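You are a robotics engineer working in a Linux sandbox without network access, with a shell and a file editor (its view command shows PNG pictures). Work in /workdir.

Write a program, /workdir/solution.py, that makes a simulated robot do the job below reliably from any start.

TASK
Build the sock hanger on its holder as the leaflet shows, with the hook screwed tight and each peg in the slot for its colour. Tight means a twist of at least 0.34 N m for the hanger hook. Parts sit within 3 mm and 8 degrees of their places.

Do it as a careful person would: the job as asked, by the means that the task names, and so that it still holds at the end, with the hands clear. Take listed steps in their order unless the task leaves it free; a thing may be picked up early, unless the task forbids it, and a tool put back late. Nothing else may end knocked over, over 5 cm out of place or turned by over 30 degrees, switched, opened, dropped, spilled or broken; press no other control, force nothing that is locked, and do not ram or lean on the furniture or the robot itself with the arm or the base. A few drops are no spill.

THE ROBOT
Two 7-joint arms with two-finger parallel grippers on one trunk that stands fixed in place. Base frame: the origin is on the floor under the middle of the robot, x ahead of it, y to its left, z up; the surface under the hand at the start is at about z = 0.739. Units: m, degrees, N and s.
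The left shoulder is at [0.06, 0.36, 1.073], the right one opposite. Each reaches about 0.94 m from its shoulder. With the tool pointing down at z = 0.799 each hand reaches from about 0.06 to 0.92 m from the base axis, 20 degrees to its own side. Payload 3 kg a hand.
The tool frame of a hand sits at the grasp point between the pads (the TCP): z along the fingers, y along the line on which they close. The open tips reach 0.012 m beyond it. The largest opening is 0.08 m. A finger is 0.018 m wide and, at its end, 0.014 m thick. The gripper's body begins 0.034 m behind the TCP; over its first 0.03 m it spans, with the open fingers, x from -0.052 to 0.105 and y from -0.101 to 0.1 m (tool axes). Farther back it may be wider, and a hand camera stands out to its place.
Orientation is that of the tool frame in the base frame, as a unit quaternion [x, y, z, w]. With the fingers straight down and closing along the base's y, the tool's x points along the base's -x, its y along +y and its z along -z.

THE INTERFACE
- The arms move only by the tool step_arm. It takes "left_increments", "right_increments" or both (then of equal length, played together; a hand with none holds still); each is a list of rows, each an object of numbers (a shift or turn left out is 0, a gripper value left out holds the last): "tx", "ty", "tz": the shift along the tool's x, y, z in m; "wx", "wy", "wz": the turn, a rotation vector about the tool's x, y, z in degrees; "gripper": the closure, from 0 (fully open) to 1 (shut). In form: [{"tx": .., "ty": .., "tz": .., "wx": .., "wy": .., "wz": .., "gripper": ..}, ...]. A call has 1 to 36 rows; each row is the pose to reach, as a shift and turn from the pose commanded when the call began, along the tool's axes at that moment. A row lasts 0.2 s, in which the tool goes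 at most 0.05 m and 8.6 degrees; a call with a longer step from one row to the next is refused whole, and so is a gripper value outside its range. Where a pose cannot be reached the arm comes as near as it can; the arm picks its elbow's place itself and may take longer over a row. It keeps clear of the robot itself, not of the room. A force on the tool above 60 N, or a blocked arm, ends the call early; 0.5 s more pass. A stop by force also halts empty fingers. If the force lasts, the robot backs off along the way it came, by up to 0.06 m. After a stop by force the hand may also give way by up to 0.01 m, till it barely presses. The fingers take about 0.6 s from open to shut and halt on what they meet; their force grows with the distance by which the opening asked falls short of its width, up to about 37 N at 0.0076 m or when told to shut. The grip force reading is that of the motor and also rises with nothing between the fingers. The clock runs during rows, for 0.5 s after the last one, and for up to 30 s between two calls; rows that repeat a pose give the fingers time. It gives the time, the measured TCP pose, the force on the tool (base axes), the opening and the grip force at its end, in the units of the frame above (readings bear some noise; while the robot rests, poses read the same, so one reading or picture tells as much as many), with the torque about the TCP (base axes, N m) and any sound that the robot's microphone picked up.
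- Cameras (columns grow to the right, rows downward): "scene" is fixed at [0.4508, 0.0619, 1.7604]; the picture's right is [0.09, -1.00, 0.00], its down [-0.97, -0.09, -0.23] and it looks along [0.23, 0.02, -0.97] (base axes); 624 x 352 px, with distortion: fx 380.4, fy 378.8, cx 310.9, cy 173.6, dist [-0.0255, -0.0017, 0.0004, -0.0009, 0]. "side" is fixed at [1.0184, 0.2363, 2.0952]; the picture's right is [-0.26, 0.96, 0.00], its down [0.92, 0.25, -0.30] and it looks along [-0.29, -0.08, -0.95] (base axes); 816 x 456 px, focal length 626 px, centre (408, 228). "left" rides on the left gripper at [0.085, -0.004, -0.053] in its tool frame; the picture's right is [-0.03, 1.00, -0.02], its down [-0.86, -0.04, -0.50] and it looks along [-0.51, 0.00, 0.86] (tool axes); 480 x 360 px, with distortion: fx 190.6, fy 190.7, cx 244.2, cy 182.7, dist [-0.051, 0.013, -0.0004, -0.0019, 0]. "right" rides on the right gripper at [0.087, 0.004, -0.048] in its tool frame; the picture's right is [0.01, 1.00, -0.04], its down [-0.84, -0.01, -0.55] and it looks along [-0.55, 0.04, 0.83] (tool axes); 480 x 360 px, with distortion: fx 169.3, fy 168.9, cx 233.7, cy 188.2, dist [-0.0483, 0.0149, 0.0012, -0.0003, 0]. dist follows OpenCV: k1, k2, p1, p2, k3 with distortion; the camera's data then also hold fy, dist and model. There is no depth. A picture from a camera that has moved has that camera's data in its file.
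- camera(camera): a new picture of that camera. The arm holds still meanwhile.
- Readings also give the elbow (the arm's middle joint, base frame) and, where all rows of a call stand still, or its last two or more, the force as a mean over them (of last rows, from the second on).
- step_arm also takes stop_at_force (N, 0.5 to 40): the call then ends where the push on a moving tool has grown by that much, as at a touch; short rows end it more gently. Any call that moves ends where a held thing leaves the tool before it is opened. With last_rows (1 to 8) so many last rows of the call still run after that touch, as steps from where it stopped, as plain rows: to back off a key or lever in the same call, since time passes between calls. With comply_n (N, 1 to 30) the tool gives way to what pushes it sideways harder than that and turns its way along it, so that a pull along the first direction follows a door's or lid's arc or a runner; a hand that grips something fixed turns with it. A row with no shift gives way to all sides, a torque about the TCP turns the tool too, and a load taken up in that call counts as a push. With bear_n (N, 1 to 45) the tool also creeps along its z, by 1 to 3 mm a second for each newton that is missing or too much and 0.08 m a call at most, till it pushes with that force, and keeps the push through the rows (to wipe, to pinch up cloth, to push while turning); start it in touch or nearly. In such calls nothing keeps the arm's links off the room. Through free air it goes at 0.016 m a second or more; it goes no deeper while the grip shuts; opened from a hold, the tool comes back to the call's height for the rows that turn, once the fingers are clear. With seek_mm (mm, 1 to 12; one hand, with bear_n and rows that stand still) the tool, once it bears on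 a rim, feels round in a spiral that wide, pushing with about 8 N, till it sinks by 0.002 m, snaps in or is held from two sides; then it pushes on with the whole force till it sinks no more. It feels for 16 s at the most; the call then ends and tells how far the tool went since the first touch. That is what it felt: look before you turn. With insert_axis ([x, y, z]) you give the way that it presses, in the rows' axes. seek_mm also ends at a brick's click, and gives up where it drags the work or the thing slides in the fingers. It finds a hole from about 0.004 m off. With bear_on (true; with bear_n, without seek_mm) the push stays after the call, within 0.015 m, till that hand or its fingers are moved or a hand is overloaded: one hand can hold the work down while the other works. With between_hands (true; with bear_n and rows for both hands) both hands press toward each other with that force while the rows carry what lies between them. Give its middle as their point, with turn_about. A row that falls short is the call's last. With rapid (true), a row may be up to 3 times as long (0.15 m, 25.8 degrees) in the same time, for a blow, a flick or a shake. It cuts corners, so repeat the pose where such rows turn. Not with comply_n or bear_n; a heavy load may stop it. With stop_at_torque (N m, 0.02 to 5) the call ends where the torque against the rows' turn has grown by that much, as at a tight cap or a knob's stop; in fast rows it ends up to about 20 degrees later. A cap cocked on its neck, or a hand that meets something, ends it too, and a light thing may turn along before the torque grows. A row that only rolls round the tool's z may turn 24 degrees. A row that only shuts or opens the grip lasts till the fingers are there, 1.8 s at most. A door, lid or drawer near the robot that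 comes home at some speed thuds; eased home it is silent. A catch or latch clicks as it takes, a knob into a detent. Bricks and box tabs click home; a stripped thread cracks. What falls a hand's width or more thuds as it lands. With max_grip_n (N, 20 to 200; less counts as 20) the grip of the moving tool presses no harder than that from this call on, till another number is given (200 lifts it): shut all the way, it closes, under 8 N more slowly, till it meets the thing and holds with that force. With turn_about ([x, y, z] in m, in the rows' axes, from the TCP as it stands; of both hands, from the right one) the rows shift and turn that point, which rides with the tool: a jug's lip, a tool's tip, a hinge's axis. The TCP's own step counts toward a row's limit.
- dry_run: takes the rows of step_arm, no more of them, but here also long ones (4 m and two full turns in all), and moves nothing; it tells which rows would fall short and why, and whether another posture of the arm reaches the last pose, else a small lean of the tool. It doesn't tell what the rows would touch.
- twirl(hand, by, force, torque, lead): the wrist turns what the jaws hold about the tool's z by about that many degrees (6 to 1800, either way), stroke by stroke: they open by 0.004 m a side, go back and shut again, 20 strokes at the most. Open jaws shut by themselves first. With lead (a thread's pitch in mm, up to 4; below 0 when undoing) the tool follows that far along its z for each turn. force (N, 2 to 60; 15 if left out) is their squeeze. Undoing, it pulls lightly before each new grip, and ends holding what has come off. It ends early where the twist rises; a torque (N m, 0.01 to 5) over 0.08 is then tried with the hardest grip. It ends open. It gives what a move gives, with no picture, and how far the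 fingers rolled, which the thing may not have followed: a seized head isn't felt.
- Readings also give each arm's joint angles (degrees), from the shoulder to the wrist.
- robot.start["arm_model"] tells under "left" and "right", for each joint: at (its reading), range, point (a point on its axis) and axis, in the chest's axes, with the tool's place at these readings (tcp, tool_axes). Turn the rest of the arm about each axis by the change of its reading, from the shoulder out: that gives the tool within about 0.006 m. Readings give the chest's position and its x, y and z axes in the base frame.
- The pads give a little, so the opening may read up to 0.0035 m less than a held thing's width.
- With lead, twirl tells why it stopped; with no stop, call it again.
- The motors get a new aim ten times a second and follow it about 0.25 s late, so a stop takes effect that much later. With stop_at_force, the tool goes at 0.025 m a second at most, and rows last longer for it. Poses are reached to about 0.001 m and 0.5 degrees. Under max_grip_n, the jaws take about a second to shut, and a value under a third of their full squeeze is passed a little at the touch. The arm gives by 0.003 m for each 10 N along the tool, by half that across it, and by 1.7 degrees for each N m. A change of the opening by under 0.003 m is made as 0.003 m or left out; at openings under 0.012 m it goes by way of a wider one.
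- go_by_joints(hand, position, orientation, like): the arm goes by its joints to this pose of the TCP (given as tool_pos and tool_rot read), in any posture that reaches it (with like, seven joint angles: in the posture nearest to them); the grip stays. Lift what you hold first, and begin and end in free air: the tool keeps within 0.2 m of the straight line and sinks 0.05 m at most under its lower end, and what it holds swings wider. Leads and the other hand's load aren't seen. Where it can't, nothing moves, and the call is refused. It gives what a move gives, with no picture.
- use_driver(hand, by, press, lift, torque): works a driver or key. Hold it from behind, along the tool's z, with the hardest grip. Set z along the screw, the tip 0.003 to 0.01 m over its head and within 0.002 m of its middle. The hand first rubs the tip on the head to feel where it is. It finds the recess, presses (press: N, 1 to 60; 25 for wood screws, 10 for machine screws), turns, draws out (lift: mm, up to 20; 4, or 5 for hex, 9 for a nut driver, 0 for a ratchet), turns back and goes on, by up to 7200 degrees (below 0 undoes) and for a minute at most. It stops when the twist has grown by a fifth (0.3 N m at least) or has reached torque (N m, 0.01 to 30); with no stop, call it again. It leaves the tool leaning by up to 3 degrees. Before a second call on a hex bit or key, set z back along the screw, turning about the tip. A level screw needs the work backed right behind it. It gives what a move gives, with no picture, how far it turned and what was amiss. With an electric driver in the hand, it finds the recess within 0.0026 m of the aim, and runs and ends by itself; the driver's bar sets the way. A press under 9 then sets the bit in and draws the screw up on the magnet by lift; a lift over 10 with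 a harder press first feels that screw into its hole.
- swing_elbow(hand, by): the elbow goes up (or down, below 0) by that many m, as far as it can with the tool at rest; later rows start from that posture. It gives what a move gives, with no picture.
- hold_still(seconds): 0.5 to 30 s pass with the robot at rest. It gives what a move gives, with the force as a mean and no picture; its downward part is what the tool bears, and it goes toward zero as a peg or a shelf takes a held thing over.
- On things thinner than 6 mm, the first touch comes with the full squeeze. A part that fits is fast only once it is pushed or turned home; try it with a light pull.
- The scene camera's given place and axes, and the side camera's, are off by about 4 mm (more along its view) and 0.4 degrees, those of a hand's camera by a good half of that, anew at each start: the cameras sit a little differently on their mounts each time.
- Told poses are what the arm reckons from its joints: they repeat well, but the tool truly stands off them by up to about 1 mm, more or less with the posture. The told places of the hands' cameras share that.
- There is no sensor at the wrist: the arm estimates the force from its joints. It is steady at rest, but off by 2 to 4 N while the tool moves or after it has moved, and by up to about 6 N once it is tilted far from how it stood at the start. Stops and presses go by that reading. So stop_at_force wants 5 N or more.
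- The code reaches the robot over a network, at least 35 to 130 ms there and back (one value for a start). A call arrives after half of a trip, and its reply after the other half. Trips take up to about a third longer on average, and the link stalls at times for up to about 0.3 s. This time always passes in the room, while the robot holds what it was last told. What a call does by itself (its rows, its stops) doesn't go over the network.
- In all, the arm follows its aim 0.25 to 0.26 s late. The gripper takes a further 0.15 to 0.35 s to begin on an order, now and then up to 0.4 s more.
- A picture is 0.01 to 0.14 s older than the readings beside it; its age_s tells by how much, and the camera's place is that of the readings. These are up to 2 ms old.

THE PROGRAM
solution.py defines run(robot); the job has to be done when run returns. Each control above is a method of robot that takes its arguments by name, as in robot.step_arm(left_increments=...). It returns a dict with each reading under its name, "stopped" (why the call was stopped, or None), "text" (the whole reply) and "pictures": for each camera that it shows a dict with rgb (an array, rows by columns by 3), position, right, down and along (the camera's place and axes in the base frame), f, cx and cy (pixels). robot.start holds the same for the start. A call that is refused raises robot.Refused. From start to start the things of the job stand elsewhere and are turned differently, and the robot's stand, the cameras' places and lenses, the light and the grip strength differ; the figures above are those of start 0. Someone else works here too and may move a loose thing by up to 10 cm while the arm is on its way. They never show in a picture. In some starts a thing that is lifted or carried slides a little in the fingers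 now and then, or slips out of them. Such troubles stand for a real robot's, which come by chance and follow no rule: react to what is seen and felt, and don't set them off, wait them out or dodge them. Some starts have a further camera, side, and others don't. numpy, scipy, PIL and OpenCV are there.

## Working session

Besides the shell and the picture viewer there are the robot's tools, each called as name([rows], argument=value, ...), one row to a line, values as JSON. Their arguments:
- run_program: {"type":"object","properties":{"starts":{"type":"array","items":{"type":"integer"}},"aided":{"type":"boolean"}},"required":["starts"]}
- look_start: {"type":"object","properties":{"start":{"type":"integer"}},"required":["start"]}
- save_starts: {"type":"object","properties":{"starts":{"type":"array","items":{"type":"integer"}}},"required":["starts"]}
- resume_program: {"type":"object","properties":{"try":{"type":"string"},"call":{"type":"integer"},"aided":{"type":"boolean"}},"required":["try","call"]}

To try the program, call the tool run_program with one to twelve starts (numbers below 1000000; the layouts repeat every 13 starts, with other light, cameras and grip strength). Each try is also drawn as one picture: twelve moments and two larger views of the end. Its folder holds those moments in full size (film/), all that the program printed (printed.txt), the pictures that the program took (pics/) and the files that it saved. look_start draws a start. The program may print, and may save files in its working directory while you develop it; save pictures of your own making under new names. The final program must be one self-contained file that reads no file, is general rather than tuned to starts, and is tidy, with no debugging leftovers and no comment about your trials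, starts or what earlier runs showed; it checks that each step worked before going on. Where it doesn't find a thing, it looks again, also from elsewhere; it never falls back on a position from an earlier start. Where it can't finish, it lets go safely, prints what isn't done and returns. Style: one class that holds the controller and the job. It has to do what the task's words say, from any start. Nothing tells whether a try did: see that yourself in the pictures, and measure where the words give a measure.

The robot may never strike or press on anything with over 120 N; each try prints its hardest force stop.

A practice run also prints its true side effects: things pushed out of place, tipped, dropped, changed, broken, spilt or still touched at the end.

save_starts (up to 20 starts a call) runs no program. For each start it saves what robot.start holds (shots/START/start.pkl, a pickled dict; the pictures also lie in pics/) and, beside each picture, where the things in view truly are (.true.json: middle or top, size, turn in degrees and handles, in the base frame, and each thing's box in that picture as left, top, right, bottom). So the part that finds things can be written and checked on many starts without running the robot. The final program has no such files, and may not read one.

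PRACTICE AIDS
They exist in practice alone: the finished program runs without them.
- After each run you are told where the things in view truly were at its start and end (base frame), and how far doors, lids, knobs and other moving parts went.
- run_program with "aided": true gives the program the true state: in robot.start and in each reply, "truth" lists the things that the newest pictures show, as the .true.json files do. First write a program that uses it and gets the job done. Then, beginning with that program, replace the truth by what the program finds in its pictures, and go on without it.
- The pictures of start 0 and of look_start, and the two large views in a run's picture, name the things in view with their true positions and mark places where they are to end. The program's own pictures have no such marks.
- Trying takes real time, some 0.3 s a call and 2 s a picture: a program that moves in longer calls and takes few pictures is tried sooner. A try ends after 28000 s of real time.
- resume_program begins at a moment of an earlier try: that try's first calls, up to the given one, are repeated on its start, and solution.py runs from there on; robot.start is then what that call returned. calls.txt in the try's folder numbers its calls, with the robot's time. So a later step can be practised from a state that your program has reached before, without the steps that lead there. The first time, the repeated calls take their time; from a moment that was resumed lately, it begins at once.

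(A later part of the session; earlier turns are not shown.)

```bash
cd /workdir && n=$(grep -n "^ *screw " runs/028_start34/log.txt | head -1 | cut -d: -f1); sed -n "$((n+45)),728p;752,758p" runs/028_start34/log.txt | sed 's/  */ /g' | cut -c1-330; grep -h "stop_at_torque" runs/02[0-8]_*/log.txt | sed -E 's/.* Tz (-?[0-9.]+) .*/\1/' | sort -n | tail -12 | tr '\n' ' '; echo; grep -c "=tighten False" runs/02[3-8]_*/log.txt | grep -v ":0"
```

```text
 #216 l 1r [702.2 161.5 917.3] F [0.5, -2.0, 0.8] Tz -0.07 w6.6/38 q [ 5 31 13 97 -9 51 14] t393 
 #217 l 1r [702.2 161.5 917.2] F [-0.7, 1.0, 0.7] Tz -0.19 w6.6/38 q [ 5 31 14 97 -9 51 12] t394 
 #218 l 1r [702.2 161.4 917.2] F [-0.2, 1.1, 0.2] Tz -0.03 w6.6/38 q [ 4 31 14 97 -9 51 12] t395 
 #219 l 1r [702.2 161.3 917.2] F [-1.0, 0.4, 1.3] Tz -0.15 w6.6/38 q [ 4 31 14 97 -10 51 11] t396 
 =tighten False 
 #220 l 1r g60 [702.3 161.3 917.2] F [-0.7, 0.4, 0.8] Tz -0.08 w59.8/0 q [ 4 31 14 97 -10 51 10] t398 
 #221 l 1r [702.1 162.2 917.2] F [1.6, -0.6, 0.4] Tz -0.07 w59.8/0 q [ 4 32 14 97 -9 52 10] t398 
 #222 l 1r g0 [702.1 162.1 917.2] F [1.7, -0.7, 0.3] Tz -0.05 w6.6/37 q [ 4 32 14 97 -9 52 10] t400 
 #223 l 20r {'stop_at_torque': 0.3} [701.4 162. 916.4] F [-0.2, -0.2, 3.3] Tz -0.14 w6.6/38 q [ -16 38 39 97 -28 55 -128] t404 
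 #224 l 1r g60 [702.2 162.1 915.6] F [-2.6, 2.1, 0.7] Tz -0.08 w60.2/0 q [ -15 38 39 96 -28 55 -128] t406 
 #225 l 20r [702. 162.4 916.3] F [-2.7, 1.4, -0.8] Tz -0.16 w60.2/0 q [ 6 31 12 97 -8 51 16] t411 
 #226 l 3r [701.9 162.7 916.4] F [-0.8, 1.1, 0.4] Tz -0.06 w60.2/0 q [10 31 8 98 -5 51 38] t412 
 PIC 44 left
 refit hook 0.70 n140 /1 d [-0.6 -0.5 0.3] [-0. -0. -0.1] (701.5 161.4 845.4|y17.7 t0.0) 
 #228 l 1r [702.4 161.5 916.6] F [-0.8, 2.3, -0.9] Tz -0.1 w60.2/0 q [10 31 8 97 -5 51 38] t413 
 #229 l 1r g0 [702.3 161.5 916.4] F [-0.7, 2.3, -0.8] Tz -0.09 w6.6/38 q [10 31 8 97 -5 51 38] t415 
 #230 l 20r {'stop_at_torque': 0.3} [701.4 161.2 915.7] F [-3.4, -1.0, 2.5] Tz 0.12 w6.6/38 q [-12 36 34 97 -24 54 -99] t419 
 #231 l 4r {'stop_at_torque': 0.3} [701.9 161.3 915.8] F [-7.2, -0.5, 2.2] Tz -0.05 w6.6/38 q [ -16 38 39 96 -28 55 -128] t421 
 #232 l 1r g60 [701.9 161.6 915.8] F [-3.8, 0.3, -0.6] Tz -0.08 w59.5/0 q [ -16 38 39 96 -28 55 -128] t423 
 #233 l 20r [701.9 162.8 915.7] F [1.0, 1.2, -1.0] Tz -0.16 w59.5/0 q [ 7 31 11 98 -7 50 16] t427 
 #234 l 3r [702.4 162.1 915.6] F [0.4, 1.0, -0.1] Tz -0.14 w59.5/0 q [10 31 7 98 -5 50 38] t428 
 #235 l 1r g0 [702.4 162.1 915.7] F [0.4, 1.2, 0.1] Tz -0.14 w6.6/39 q [10 31 7 98 -5 50 37] t430 
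 #236 l 20r {'stop_at_torque': 0.3} [701.9 160.9 915.4] F [0.7, -0.5, -0.2] Tz -0.17 w6.6/38 q [ -1 33 21 97 -14 51 -29] t434 STOP stopped in row 12 (left hand): the torque grew by the amount asked; the commanded pose is now the measured one {'stopped in row 12 (left hand)': 'the torque grew by the amount asked; the commanded po
 tighten left -0.085
 #237 l 1r [701.9 161. 915.4] F [-0.1, 1.1, -0.7] Tz -0.19 w6.6/38 q [ -1 33 21 97 -14 51 -30] t434 
 #238 l 1r [701.9 161. 915.4] F [-0.8, 1.4, -1.1] Tz -0.21 w6.6/38 q [ -1 33 21 97 -14 51 -31] t435 
 #239 l 1r [701.9 160.9 915.4] F [0.3, -0.4, 1.1] Tz -0.27 w6.6/38 q [ -1 33 21 97 -14 51 -31] t436 
 #240 l 1r [701.8 160.7 915.4] F [-0.4, -1.4, 0.7] Tz -0.29 w6.6/38 q [ -1 33 21 97 -14 51 -32] t437 
 #241 l 1r [701.9 160.7 915.4] F [-0.3, -1.9, -0.4] Tz -0.25 w6.6/38 q [ -1 33 21 97 -14 51 -33] t438 
 #242 l 1r [701.9 160.7 915.4] F [-0.2, -2.1, 0.5] Tz -0.22 w6.6/38 q [ -1 33 22 97 -15 51 -34] t439 
 #243 l 1r [701.9 160.7 915.4] F [-0.8, -1.2, 0.3] Tz -0.13 w6.6/38 q [ -2 33 22 97 -15 51 -35] t439 
 #244 l 1r [701.9 160.7 915.4] F [0.6, -1.2, 0.5] Tz -0.19 w6.6/38 q [ -2 33 22 97 -15 52 -36] t440 
 #245 l 1r [701.8 160.7 915.4] F [0.5, -1.4, 1.4] Tz 0.01 w6.6/37 q [ -2 33 22 97 -15 52 -37] t441 
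 #246 l 1r [701.8 160.7 915.4] F [-1.1, -0.6, 0.9] Tz 0.07 w6.6/38 q [ -2 33 22 97 -15 52 -38] t442 
 #247 l 1r [701.8 160.6 915.4] F [0.4, 0.0, 0.2] Tz -0.04 w6.6/38 q [ -2 33 22 97 -15 52 -39] t443 
 #248 l 1r [701.7 160.5 915.4] F [0.6, -0.4, -0.5] Tz -0.07 w6.6/38 q [ -2 33 23 97 -15 52 -40] t444 
 #249 l 1r [702.2 160.6 915.4] F [-0.5, -0.3, 0.5] Tz -0.11 w6.6/39 q [ -2 33 23 97 -15 52 -41] t444 
 #250 l 1r [702.2 160.6 915.5] F [0.9, 0.9, 0.4] Tz -0.09 w6.6/38 q [ -2 33 23 97 -15 52 -42] t445 
 #251 l 1r [702.1 160.6 915.5] F [-0.3, 1.7, 0.7] Tz -0.14 w6.6/38 q [ -3 33 23 97 -16 52 -42] t446 
 #252 l 1r [702. 160.5 915.4] F [1.3, 0.8, 0.2] Tz -0.02 w6.6/38 q [ -3 33 23 97 -16 52 -44] t447 
 #253 l 1r [702. 160.6 915.4] F [0.5, 0.9, 0.4] Tz -0.07 w6.6/38 q [ -3 33 23 97 -16 52 -44] t448 
 #254 l 1r [702. 160.6 915.4] F [0.3, 0.7, 0.2] Tz -0.07 w6.6/38 q [ -3 33 24 97 -16 52 -45] t448 
 #255 l 1r [701.9 160.6 915.4] F [-0.5, 1.0, 0.3] Tz 0.07 w6.6/37 q [ -3 33 24 97 -16 52 -46] t449 
 #256 l 1r [701.8 160.6 915.4] F [-0.8, 0.8, 0.8] Tz -0.17 w6.6/38 q [ -3 33 24 97 -16 52 -47] t450 
 #257 l 1r [701.8 160.6 915.4] F [-0.4, 1.1, 0.2] Tz -0.15 w6.6/38 q [ -3 33 24 97 -16 52 -48] t451 
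 #258 l 1r [701.8 160.5 915.4] F [-0.4, 0.9, 0.0] Tz -0.13 w6.6/38 q [ -4 33 24 97 -17 52 -49] t452 
 #259 l 1r [702.2 160.6 915.5] F [-1.0, 1.0, 0.4] Tz -0.05 w6.6/38 q [ -4 34 24 97 -17 52 -50] t452 
 #260 l 1r [702.1 160.6 915.5] F [-1.5, 0.8, 0.5] Tz -0.06 w6.6/38 q [ -4 34 25 97 -17 52 -51] t453 
 #261 l 1r [702.1 160.6 915.5] F [-0.2, -0.4, 0.4] Tz -0.04 w6.6/38 q [ -4 34 25 97 -17 52 -52] t454 
 =tighten False 
 #262 l 1r g60 [702. 160.5 915.5] F [0.1, -0.4, 0.5] Tz -0.07 w60.5/0 q [ -4 34 25 97 -17 52 -52] t456 
 #263 l 20r [702.6 162.1 915.3] F [0.0, -0.7, -2.3] Tz -0.18 w60.5/0 q [19 31 -2 98 2 50 92] t460 
 #264 l 3r [702.5 162.4 915.2] F [-2.2, -0.7, -1.7] Tz -0.25 w60.5/0 q [ 23 31 -6 97 4 51 114] t462 
 #265 l 1r g0 [702.2 162.2 915. ] F [-1.6, 0.0, -1.1] Tz -0.26 w6.6/38 q [ 23 31 -6 97 4 51 114] t463 
 #266 l 20r {'stop_at_torque': 0.3} [701.8 161.3 914.5] F [-2.4, -0.9, 1.9] Tz -0.17 w6.6/38 q [ 1 32 18 97 -12 51 -26] t468 
 #267 l 14r {'stop_at_torque': 0.3} [701.7 161.6 914. ] F [-4.4, 1.5, 4.3] Tz -0.06 w6.6/38 q [ -14 37 37 97 -26 54 -129] t472 
 #268 l 1r g60 [701.8 162.1 912.4] F [-0.7, 2.1, 0.1] Tz 0.11 w60.2/0 q [ -14 37 36 96 -26 54 -129] t474 
 #269 l 20r [702.5 162.4 913.3] F [-1.1, 0.4, -0.2] Tz -0.06 w60.2/0 q [ 8 31 10 97 -7 51 16] t479 
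 #270 l 3r [702.4 162.2 913.4] F [-0.5, 2.7, -1.4] Tz -0.23 w60.2/0 q [11 31 6 98 -4 50 37] t480 
 PIC 45 left
 refit hook 0.84 n157 /1 d [-0.7 -0.4 0.6] [-0. -0. 0.3] (701.3 161.5 843.1|y-162.1 t0.0) 
 #272 l 1r [702.5 162. 914.6] F [-1.0, 2.7, -0.6] Tz -0.16 w60.2/0 q [11 31 6 98 -4 50 37] t481 
 #273 l 1r g0 [702.5 162. 914.6] F [-0.9, 2.7, -0.6] Tz -0.15 w6.6/38 q [11 31 6 98 -4 50 37] t482 
 #274 l 20r {'stop_at_torque': 0.3} [701.3 161.4 914.3] F [-2.5, -0.1, 4.0] Tz -0.09 w6.6/38 q [ -9 35 31 97 -22 53 -101] t487 
 #275 l 4r {'stop_at_torque': 0.3} [701.3 161.7 914.2] F [-3.3, -0.8, 5.5] Tz -0.04 w6.6/38 q [ -15 38 38 96 -27 55 -129] t489 
 #276 l 1r g60 [701. 161.8 914. ] F [-0.7, 2.5, -1.4] Tz -0.27 w60.5/0 q [ -15 37 38 97 -27 54 -129] t491 
 #277 l 20r [702.7 163. 912.1] F [-0.8, 0.2, -0.1] Tz -0.22 w60.5/0 q [ 8 31 9 98 -7 50 15] t495 
 #278 l 3r [702.4 161.8 913.5] F [-0.3, 1.6, 0.4] Tz -0.1 w60.5/0 q [12 31 5 98 -4 50 37] t496 
 #279 l 1r g0 [702.9 161.4 913.2] F [-0.5, 1.3, 0.5] Tz -0.04 w6.6/38 q [12 31 6 98 -4 50 37] t498 
 #280 l 20r {'stop_at_torque': 0.3} [701.4 160.8 912.6] F [-1.9, 0.4, 3.1] Tz 0.0 w6.6/38 q [ -10 36 32 97 -22 53 -100] t504 
 #281 l 4r {'stop_at_torque': 0.3} [701.2 161.2 912.4] F [-4.6, -0.7, 4.3] Tz -0.19 w6.6/38 q [ -14 38 37 96 -27 55 -128] t506 
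 #282 l 1r g60 [701. 161.6 912.2] F [-2.0, 1.1, 0.3] Tz -0.24 w59.8/0 q [ -14 37 37 97 -27 54 -128] t507 
 #283 l 20r [702.6 162.4 912.6] F [-0.7, 1.1, 0.6] Tz -0.14 w59.8/0 q [ 8 31 9 98 -6 50 15] t512 
 #284 l 3r [702.7 162. 912.6] F [-0.7, 1.4, -0.8] Tz -0.21 w59.8/0 q [12 31 5 97 -4 50 37] t513 
 #285 l 1r g0 [702.9 162.5 912.5] F [0.2, 0.7, -0.2] Tz -0.27 w6.6/38 q [12 31 5 97 -4 51 37] t515 
 #286 l 20r {'stop_at_torque': 0.3} [701.7 161. 912.2] F [-3.7, 0.3, 5.9] Tz -0.07 w6.6/38 q [ -10 36 32 97 -22 53 -100] t520 
 #287 l 4r {'stop_at_torque': 0.3} [701.1 161.8 911.8] F [-5.1, -1.6, 4.0] Tz -0.13 w6.6/38 q [ -14 37 37 97 -26 54 -129] t521 
 #288 l 1r g60 [701. 162.1 911.6] F [-1.4, -0.9, -1.1] Tz -0.22 w60.2/0 q [ -14 37 37 97 -26 54 -129] t523 
 #289 l 20r [703.1 162.4 911.1] F [0.5, -0.1, 0.8] Tz -0.08 w60.2/0 q [ 9 31 9 97 -6 50 15] t527 
 #290 l 3r [702.4 162. 910.9] F [-0.2, 1.6, -0.2] Tz -0.16 w60.2/0 q [12 31 5 98 -3 50 37] t529 
 PIC 46 left
 refit hook 0.78 n155 /1 d [-0.8 -0.3 -0.6] [-0. -0. 0.2] (701.3 161.6 840.1|y17.7 t0.0) 
 #292 l 1r [702.4 162. 910.8] F [-0.1, 1.3, 0.2] Tz -0.17 w60.2/0 q [12 31 5 98 -3 50 36] t530 
 #293 l 1r g0 [702.4 162. 910.8] F [-0.1, 1.3, 0.3] Tz -0.16 w6.6/38 q [12 31 5 98 -3 50 37] t531 
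 #294 l 20r {'stop_at_torque': 0.3} [702.7 161.8 910.7] F [-1.9, -1.3, 1.6] Tz -0.03 w6.6/38 q [ 9 32 9 97 -6 50 15] t533 STOP stopped in row 5 (left hand): the torque grew by the amount asked; the commanded pose is now the measured one {'stopped in row 5 (left hand)': 'the torque grew by the amount asked; the commanded pose is 
 tighten left -0.09
 #295 l 1r [702.6 161.7 910.7] F [-1.8, -1.5, 0.8] Tz 0.03 w6.6/38 q [ 9 31 9 98 -6 50 14] t534 
 #296 l 1r [702.6 161.6 910.7] F [0.1, -0.5, 0.8] Tz 0.04 w6.6/38 q [ 9 32 9 98 -6 50 13] t535 
 #297 l 1r [702.6 161.5 910.7] F [-0.3, 0.0, 0.9] Tz -0.04 w6.6/38 q [ 9 32 9 97 -6 50 12] t536 
 #298 l 1r [702.6 161.5 910.7] F [-0.7, 0.4, -0.1] Tz -0.11 w6.6/38 q [ 8 32 9 97 -6 50 11] t536 
 #299 l 1r [702.6 161.5 910.7] F [-1.1, 0.3, 0.0] Tz -0.08 w6.6/38 q [ 8 32 9 97 -6 50 10] t537 
 #300 l 1r [702.6 161.2 910.7] F [-1.9, 0.5, 0.8] Tz 0.05 w6.6/38 q [ 8 32 9 97 -6 50 10] t538 
 #301 l 1r [702.6 161.2 910.7] F [-2.2, 0.8, 0.6] Tz -0.09 w6.6/38 q [ 8 32 10 97 -7 50 8] t539 
 #302 l 1r [702.6 161.1 910.7] F [-2.4, 0.6, -0.7] Tz -0.04 w6.6/38 q [ 8 32 10 97 -7 50 8] t540 
 #303 l 1r [702.6 161. 910.7] F [-1.8, 0.5, -1.1] Tz -0.07 w6.6/38 q [ 8 32 10 97 -7 50 7] t541 
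 #304 l 1r [702.5 161. 910.7] F [-2.5, 0.1, -0.5] Tz -0.02 w6.6/38 q [ 8 32 10 97 -7 50 6] t541 
 #305 l 1r [702.5 160.9 910.7] F [-1.1, 0.0, 1.0] Tz -0.19 w6.6/38 q [ 7 32 10 97 -7 50 5] t542 
 #306 l 1r [702.5 160.9 910.7] F [-0.9, -1.2, 0.2] Tz -0.05 w6.6/38 q [ 7 32 10 97 -7 50 4] t543 
 #307 l 1r [702.5 160.9 910.7] F [-2.0, -1.0, 1.5] Tz -0.08 w6.6/38 q [ 7 32 11 97 -7 50 3] t544 
 #308 l 1r [702.5 160.9 910.7] F [-1.0, -0.8, 1.2] Tz -0.11 w6.6/38 q [ 7 32 11 97 -7 50 2] t545 
 #309 l 1r [702.5 160.8 910.6] F [-0.2, -0.7, 1.7] Tz 0.0 w6.6/38 q [ 7 32 11 97 -8 50 1] t546 
 #310 l 1r [702.5 160.8 910.6] F [-0.2, -0.2, 1.4] Tz 0.04 w6.6/38 q [ 7 32 11 97 -8 50 0] t546 
 #311 l 1r [702.4 160.8 910.6] F [-0.7, 1.1, 1.2] Tz -0.04 w6.6/38 q [ 7 32 11 97 -8 50 0] t547 
 #312 l 1r [702.4 160.8 910.6] F [0.1, 0.7, 0.8] Tz -0.03 w6.6/38 q [ 6 32 11 97 -8 50 -1] t548 
 #313 l 1r [702.4 160.8 910.6] F [-0.5, 0.7, 1.6] Tz -0.02 w6.6/38 q [ 6 32 12 97 -8 50 -1] t549 
 #314 l 1r [702.4 160.7 910.6] F [-0.3, 1.2, 0.7] Tz 0.05 w6.6/38 q [ 6 32 12 97 -8 50 -2] t550 
 #315 l 1r [702.4 160.7 910.6] F [-0.2, 3.4, -0.5] Tz -0.07 w6.6/38 q [ 6 32 12 97 -8 50 -3] t551 
 #316 l 1r [702.4 160.7 910.6] F [0.3, 2.4, -0.1] Tz -0.07 w6.6/38 q [ 6 32 12 97 -8 50 -4] t552 
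 #317 l 1r [702.8 160.7 910.7] F [-1.4, 1.7, -1.0] Tz -0.12 w6.6/38 q [ 6 32 12 97 -8 51 -5] t552 
 #318 l 1r [702.7 160.7 910.7] F [-1.9, 1.2, -1.3] Tz -0.18 w6.6/38 q [ 6 32 12 97 -9 51 -6] t553 
 #319 l 1r [702.7 160.7 910.7] F [-0.7, 1.7, 0.0] Tz -0.16 w6.6/38 q [ 5 32 13 97 -9 50 -7] t554 
 =tighten False 
 #320 l 1r g60 [702.7 160.7 910.7] F [-0.2, 2.1, 0.4] Tz -0.19 w60.5/0 q [ 5 32 13 97 -9 50 -7] t556 
 #321 l 1r [702.2 162.9 910.6] F [-0.6, 1.0, 0.4] Tz 0.02 w60.5/0 q [ 5 32 13 98 -9 50 -7] t556 
 #322 l 1r g0 [702.2 162.9 910.7] F [-0.6, 1.1, 0.4] Tz 0.02 w6.6/38 q [ 5 32 13 98 -9 50 -7] t558 
 #323 l 18r {'stop_at_torque': 0.3} [701.7 161.3 909.9] F [-2.8, 1.0, 2.8] Tz 0.06 w6.6/38 q [ -13 37 35 97 -25 54 -130] t562 
 #324 l 1r g60 [701.4 161.5 909.8] F [0.0, 1.5, -1.0] Tz 0.01 w59.8/0 q [ -13 37 35 97 -25 53 -130] t564 
 #325 l 20r [702.4 162.2 910.2] F [-3.6, 1.0, 0.3] Tz -0.15 w59.8/0 q [10 32 7 97 -5 50 14] t569 
 #326 l 3r [702.3 161.8 910.2] F [-2.0, 0.9, 1.0] Tz -0.14 w59.8/0 q [13 31 3 98 -2 50 36] t570 
 #327 l 1r g0 [702.4 161.8 910.3] F [-2.0, 0.8, 1.0] Tz -0.13 w6.6/38 q [13 31 3 98 -2 50 36] t572 
 #328 l 20r {'stop_at_torque': 0.3} [701.8 161.1 909.6] F [-4.1, -1.7, 6.1] Tz -0.04 w6.6/38 q [ -8 35 29 97 -20 52 -101] t576 
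 #329 l 4r {'stop_at_torque': 0.3} [701.3 161.1 909.6] F [-2.0, -1.5, 3.3] Tz -0.14 w6.6/37 q [ -12 37 34 97 -25 53 -130] t578 
 #330 l 1r g60 [700.9 161. 909.5] F [0.3, -0.7, -1.4] Tz -0.18 w59.8/0 q [ -12 36 34 97 -25 53 -130] t580 
 #331 l 20r [702.6 162.3 907.5] F [-0.7, -1.3, -0.8] Tz 0.01 w59.8/0 q [11 32 6 97 -4 50 14] t585 
 #332 l 3r [702.5 162.5 908.8] F [1.6, -0.3, -1.5] Tz -0.17 w59.8/0 q [15 31 2 98 -1 49 36] t586 
 PIC 47 left
 refit hook 0.70 n139 /1 d [-0.8 -0.2 0.6] [-0. -0. 0.] (701.3 161.6 838.4|y17.7 t0.0) 
 #334 l 1r [702.5 162.4 908.7] F [1.5, 0.0, -1.3] Tz -0.2 w59.8/0 q [15 31 2 98 -1 49 36] t587 
 #335 l 1r g0 [702.5 162.1 908.4] F [2.1, -0.7, -0.9] Tz -0.13 w7.3/38 q [14 31 2 98 -1 49 36] t589 
 #336 l 20r {'stop_at_torque': 0.3} [702.9 161.6 908.2] F [-1.2, -0.5, -0.9] Tz -0.02 w7.3/38 q [10 32 7 97 -4 50 8] t591 STOP stopped in row 6 (left hand): the torque grew by the amount asked; the commanded pose is now the measured one {'stopped in row 6 (left hand)': 'the torque grew by the amount asked; the commanded pose is 
 tighten left -0.09
 #337 l 1r [702.8 161.5 908.2] F [-1.1, 0.8, -0.4] Tz -0.06 w7.3/38 q [10 32 8 97 -4 50 7] t592 
 #338 l 1r [702.8 161.2 908.2] F [0.3, -0.6, 0.2] Tz -0.17 w7.3/38 q [ 9 32 8 97 -4 50 6] t592 
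 #339 l 1r [702.2 161.3 908. ] F [-1.0, -3.4, 1.8] Tz 0.0 w7.3/38 q [ 9 32 8 98 -5 49 5] t593 
 #362 l 1r g60 [702.5 161. 907.8] F [-0.7, 0.4, 1.0] Tz -0.17 w60.5/0 q [ 6 32 12 97 -7 50 -14] t614 
 #363 l 1r [702.8 162.9 909.3] F [-0.2, 0.9, 1.1] Tz -0.09 w60.5/0 q [ 7 32 11 97 -8 50 -14] t614 
 #364 l 1r g0 [702.3 161.1 909.3] F [-4.2, -0.4, 0.7] Tz 0.09 w6.6/38 q [ 7 32 11 97 -8 50 -14] t616 
 #365 l 17r {'stop_at_torque': 0.3} [700.7 160.6 909. ] F [-8.5, -5.1, 3.7] Tz 3.13 w23.1/38 q [ -10 36 32 98 -23 52 -125] t620 
 tighten left -0.09
 #366 l 1r [700.8 160.6 909.1] F [-7.8, -5.0, 3.2] Tz 2.85 w23.1/38 q [ -10 36 32 98 -23 52 -126] t621 
 #367 l 1r [700.8 160.6 909.1] F [-7.4, -4.8, 3.2] Tz 2.44 w23.4/38 q [ -10 36 32 97 -23 52 -127] t622 
0.73 0.73 0.78 0.81 0.82 0.98 1.24 1.58 2.1 2.11 3.13 3.75 
runs/023_start12/log.txt:1
runs/023_start14/log.txt:2
runs/023_start15/log.txt:3
runs/023_start16/log.txt:3
runs/023_start17/log.txt:1
runs/023_start23/log.txt:1
runs/024_start10/log.txt:2
runs/024_start12/log.txt:2
runs/024_start15/log.txt:2
runs/024_start17/log.txt:1
runs/024_start24/log.txt:1
runs/024_start6/log.txt:4
runs/025_start0/log.txt:1
runs/025_start12/log.txt:5
runs/025_start24/log.txt:1
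runs/025_start27/log.txt:3
runs/025_start29/log.txt:1
runs/025_start31/log.txt:1
runs/025_start34/log.txt:2
runs/026_start25/log.txt:1
runs/026_start34/log.txt:4
runs/028_start0/log.txt:2
runs/028_start22/log.txt:2
runs/028_start32/log.txt:2
runs/028_start33/log.txt:1
runs/028_start34/log.txt:4
runs/028_start37/log.txt:1
```

```bash
cd /workdir && wc -l src/*.py && grep -n "    def \|^def \|^class " src/*.py
```

```text
   148 src/p1_geom.py
   244 src/p2_shapes.py
   190 src/p3_vision.py
   462 src/p4_find.py
   313 src/p5_plan.py
   791 src/p6_job.py
  2148 total
src/p1_geom.py:86:def unit(v):
src/p1_geom.py:91:def shift(v):
src/p1_geom.py:97:def turn(axis, degrees=1.0):
src/p1_geom.py:103:def apply(pose, points):
src/p1_geom.py:107:def rotation_of(pose):
src/p1_geom.py:112:def gap(a, b):
src/p1_geom.py:118:def blend(a, b, share):
src/p1_geom.py:123:def angle_between(a, b):
src/p1_geom.py:127:def tilt_between(a, b):
src/p1_geom.py:132:def heading(v):
src/p1_geom.py:136:def wrapped(degrees, period=360.0):
src/p1_geom.py:140:def levelled(pose):
src/p1_geom.py:144:def pointing_down(position, yaw=0.0, pitch=0.0):
src/p2_shapes.py:6:def straight_edge(start, end, normals, widths, radius=0.0, trim=2.0, spacing=3.0):
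src/p2_shapes.py:17:def box_edges(low, high, bevel=0.0, corner=0.0, spacing=3.0):
src/p2_shapes.py:29:def hole_edges(centre, length, width, depth, facing=1):
src/p2_shapes.py:38:def round_outline(start, end, radius, trim=1.5):
src/p2_shapes.py:43:def cylinder_edges(diameter, bottom, top, bevel=0.8):
src/p2_shapes.py:53:def block(length, width, bottom, top, x=0.0, y=0.0):
src/p2_shapes.py:57:def holder_model(s):
src/p2_shapes.py:72:def hub_model(s):
src/p2_shapes.py:81:def arm_model(s):
src/p2_shapes.py:101:def rack_model(s):
src/p2_shapes.py:108:def peg_model(s):
src/p2_shapes.py:123:def hook_model(s):
src/p2_shapes.py:137:def leaflet_model(s):
src/p2_shapes.py:147:def model(kind):
src/p2_shapes.py:170:def rests(kind):
src/p2_shapes.py:190:def inner_points(kind):
src/p2_shapes.py:200:def new_part(kind, pose, colour=None, carrier=None):
src/p2_shapes.py:204:def is_upright(part):
src/p2_shapes.py:208:def scaled(pose, scale):
src/p2_shapes.py:212:def middle_of(part, scale):
src/p2_shapes.py:216:def hidden_by(boxes, cylinders, eye, points):
src/p2_shapes.py:231:def finger_boxes(opening):
src/p2_shapes.py:241:def grown(boxes, margin):
src/p3_vision.py:3:def make_view(picture, hand=None, tool=None, opening=0.0, mount=None, balance=1.0):
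src/p3_vision.py:16:def camera_of(view):
src/p3_vision.py:20:def project(view, points):
src/p3_vision.py:34:def rays_of(view, pixels):
src/p3_vision.py:40:def on_level(view, pixels, height):
src/p3_vision.py:46:def sample(image, pixels):
src/p3_vision.py:53:def in_sight(view, points, parts, scale):
src/p3_vision.py:74:def best_views(views, place, parts, scale):
src/p3_vision.py:84:def outline(part, view, scale, others=()):
src/p3_vision.py:106:def find_edges(view, points, tangents, reach):
src/p3_vision.py:130:def edge_weights(offsets, strengths, tolerance):
src/p3_vision.py:134:def fit(body, views, scale, freedom, reaches=(4, 3, 2, 2), others=(), frame=None, calibrate=False):
src/p3_vision.py:183:def small_motion(step):
src/p3_vision.py:187:def motion_slopes(frame, points, slopes):
src/p4_find.py:3:def white_balance(pictures):
src/p4_find.py:10:def ramp(values, zero, one):
src/p4_find.py:14:def colour_match(rgb, colour):
src/p4_find.py:28:def colour_map(view, colour, table):
src/p4_find.py:41:def level_grid(height, cell):
src/p4_find.py:46:def edge_field(views, height, cell):
src/p4_find.py:61:def search_upright(body, views, table, scale, count, cell=2 * MM):
src/p4_find.py:92:def silhouette(kind, pose, view, scale):
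src/p4_find.py:103:def crop(image, corner, size):
src/p4_find.py:109:def evidence(view, colour, table, scale, known):
src/p4_find.py:124:def patches(view, match, table, smallest, largest):
src/p4_find.py:136:def silhouette_score(part, views, matches, scale):
src/p4_find.py:146:def guesses(kind, view, match, place, table, scale, count):
src/p4_find.py:161:def unlike_poses(kind, poses, angle, count):
src/p4_find.py:170:def twins(kind, pose):
src/p4_find.py:175:def look_alikes(part):
src/p4_find.py:181:def best_match(candidates, views, matches, table, scale, known, tumbled=False):
src/p4_find.py:196:def identify(kinds, views, matches, place, table, scale, known):
src/p4_find.py:208:def find_loose(kinds, colour, views, table, scale, known):
src/p4_find.py:235:def votes_for(points, views, matches):
src/p4_find.py:244:def slender(votes, cell):
src/p4_find.py:249:def colour_spots(colour, views, near, ground, scale, known):
src/p4_find.py:266:def tumbled_guesses(kind, views, matches, place, table, scale):
src/p4_find.py:276:    def scores_of(turns, middles):
src/p4_find.py:296:def find_tumbled(part, views, place, table, scale, known):
src/p4_find.py:298:    def best_of(poses):
src/p4_find.py:316:def holder_guesses(views):
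src/p4_find.py:322:def fit_holder(poses, views):
src/p4_find.py:334:def rack_places(rack_pose, scale):
src/p4_find.py:339:def rack_matches(body, views, table, scale):
src/p4_find.py:341:    def moved(pose):
src/p4_find.py:352:def find_racks(views, table, scale):
src/p4_find.py:354:    def loaded(pose):
src/p4_find.py:363:def refind_rack(body, views, table, scale, known):
src/p4_find.py:376:def measure_held(part, view, scale, others):
src/p4_find.py:389:def find_leaflet(views, table, scale, known):
src/p4_find.py:408:def table_top(parts, centre, scale):
src/p4_find.py:415:def colour_at(views, point):
src/p4_find.py:424:def tint_of(rgb):
src/p4_find.py:429:def nearest_colour(rgb):
src/p4_find.py:435:def share_out_colours(samples):
src/p4_find.py:444:def read_plan(view, leaflet):
src/p5_plan.py:3:def posture(hand, tools):
src/p5_plan.py:20:def strain(hand, tools):
src/p5_plan.py:29:def route(hand, start, end, step=0.04, turn_step=8.0):
src/p5_plan.py:42:def rows_for(origin, poses):
src/p5_plan.py:53:def surface_points(boxes, spacing):
src/p5_plan.py:63:def hand_points():
src/p5_plan.py:73:def part_points(kind):
src/p5_plan.py:78:def cells_of(points):
src/p5_plan.py:82:def relief(parts, table, scale):
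src/p5_plan.py:97:def depth_in(heights, points):
src/p5_plan.py:103:def placed(poses, points):
src/p5_plan.py:107:def lift_needed(hand, tools, openings, heights):
src/p5_plan.py:117:def pose_costs(hand, tools, openings, maps):
src/p5_plan.py:130:def way_free(part, scale, roofs, walls, centre):
src/p5_plan.py:145:def faces_of(kind):
src/p5_plan.py:172:def grip_set(poses, widths, openings, prices):
src/p5_plan.py:177:def firm_grips(kind, scale):
src/p5_plan.py:190:def rough_grips(part, scale):
src/p5_plan.py:204:def dipped(tool):
src/p5_plan.py:209:def ways_in(kind):
src/p5_plan.py:216:def free_spots(part, maps, ground, centre, scale):
src/p5_plan.py:230:def ways_to_rest(part, scale):
src/p5_plan.py:239:def ways_down(part, rest, scale):
src/p5_plan.py:253:def lowest_of(part, scale):
src/p5_plan.py:257:def holding_costs(poses, grips, maps):
src/p5_plan.py:263:def ending_costs(ends, grips, maps):
src/p5_plan.py:269:def fitting_costs(kind, ends, grips):
src/p5_plan.py:279:def new_place(local, on=None, depth=0.0, part=None, **names):
src/p5_plan.py:284:def pose_of(place):
src/p5_plan.py:290:def stand_in(seat):
src/p5_plan.py:294:def onward_costs(goal_costs, stops, stop_costs):
src/p5_plan.py:305:def cheapest_move(part, grips, ends, costs, rival=Record(cost=np.inf)):
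src/p6_job.py:3:class HangerBuilder:
src/p6_job.py:6:    def __init__(self, robot):
src/p6_job.py:19:    def tool(self, hand):
src/p6_job.py:24:    def opening(self, hand):
src/p6_job.py:27:    def play(self, hand, poses, opening=None, **options):
src/p6_job.py:44:    def go(self, hand, target, step=0.04, **options):
src/p6_job.py:47:    def grip(self, hand, opening):
src/p6_job.py:50:    def hover(self, hand, pose, height):
src/p6_job.py:55:    def height_over(self, hand, target):
src/p6_job.py:58:    def push(self, hand):
src/p6_job.py:61:    def press(self, hand, target, force=0.0):
src/p6_job.py:71:    def bear_down(self, hand, target, force):
src/p6_job.py:86:    def relax(self, hand):
src/p6_job.py:91:    def feel_in(self, hand, width=4):
src/p6_job.py:98:    def work_in(self, hand, target, force=0.0):
src/p6_job.py:107:    def others(self, *parts):
src/p6_job.py:110:    def surroundings(self, *but):
src/p6_job.py:113:    def path_to(self, hand, target):
src/p6_job.py:127:    def arrived(self, hand, target):
src/p6_job.py:131:    def is_parked(self, hand):
src/p6_job.py:134:    def park(self, hand):
src/p6_job.py:138:    def straighten(self, hand):
src/p6_job.py:147:    def travel(self, hand, target, opening=None):
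src/p6_job.py:162:    def look(self, hand):
src/p6_job.py:166:    def look_at(self, point, distance, yaw=0.0, pitch=0.0, hands=HANDS):
src/p6_job.py:181:    def overview(self, attempt):
src/p6_job.py:190:    def survey(self):
src/p6_job.py:221:    def calibrate(self, views):
src/p6_job.py:238:    def read_leaflet(self):
src/p6_job.py:245:    def lay_out(self, colours):
src/p6_job.py:249:        def seat(kind, colour, name, on, place, depth, yaw=0):
src/p6_job.py:263:    def with_pegs(self, part):
src/p6_job.py:267:    def refit(self, body, views, freedom, guesses=None, pivot=None):
src/p6_job.py:279:    def follow(self, place, views):
src/p6_job.py:290:    def shows_colour(self, part, views):
src/p6_job.py:298:    def confirm(self, part, views):
src/p6_job.py:309:    def search(self, part):
src/p6_job.py:332:    def take_note(self, part, view):
src/p6_job.py:349:    def rack_slots(self):
src/p6_job.py:355:    def stations(self, part, maps):
src/p6_job.py:365:    def way_out(self, part, others):
src/p6_job.py:373:    def taking_costs(self, part, grips, others=None):
src/p6_job.py:386:    def plan(self, part, seats, aside=False):
src/p6_job.py:413:    def hemmed_in_by(self, seat, loose):
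src/p6_job.py:415:        def is_hemmed_in(part):
src/p6_job.py:423:    def make_room(self, kind):
src/p6_job.py:438:    def next_move(self, seats):
src/p6_job.py:457:    def holding(self):
src/p6_job.py:460:    def reach_for(self, hand, target, opening):
src/p6_job.py:467:    def pick(self, move):
src/p6_job.py:490:    def lift_out(self, move):
src/p6_job.py:498:    def aim(self, move):
src/p6_job.py:522:    def insert_peg(self, move, target):
src/p6_job.py:545:    def insert(self, move, target):
src/p6_job.py:557:    def deliver(self, move):
src/p6_job.py:568:    def put_aside(self, move):
src/p6_job.py:582:    def let_go(self, move):
src/p6_job.py:588:    def twist(self, hand):
src/p6_job.py:591:    def tighten(self, hand, idle_twist):
src/p6_job.py:603:    def screw(self, move):
src/p6_job.py:630:    def height_in_place(self, part, place, view):
src/p6_job.py:642:    def push_home(self, peg, place):
src/p6_job.py:655:    def sits(self, part, place, view):
src/p6_job.py:668:    def carry_out(self, move):
src/p6_job.py:696:    def inspect(self):
src/p6_job.py:714:    def square_up(self):
src/p6_job.py:730:    def swing(self, seat, beyond):
src/p6_job.py:751:    def advance(self, step):
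src/p6_job.py:762:    def build(self):
src/p6_job.py:776:    def work(self):
src/p6_job.py:790:def run(robot):
```

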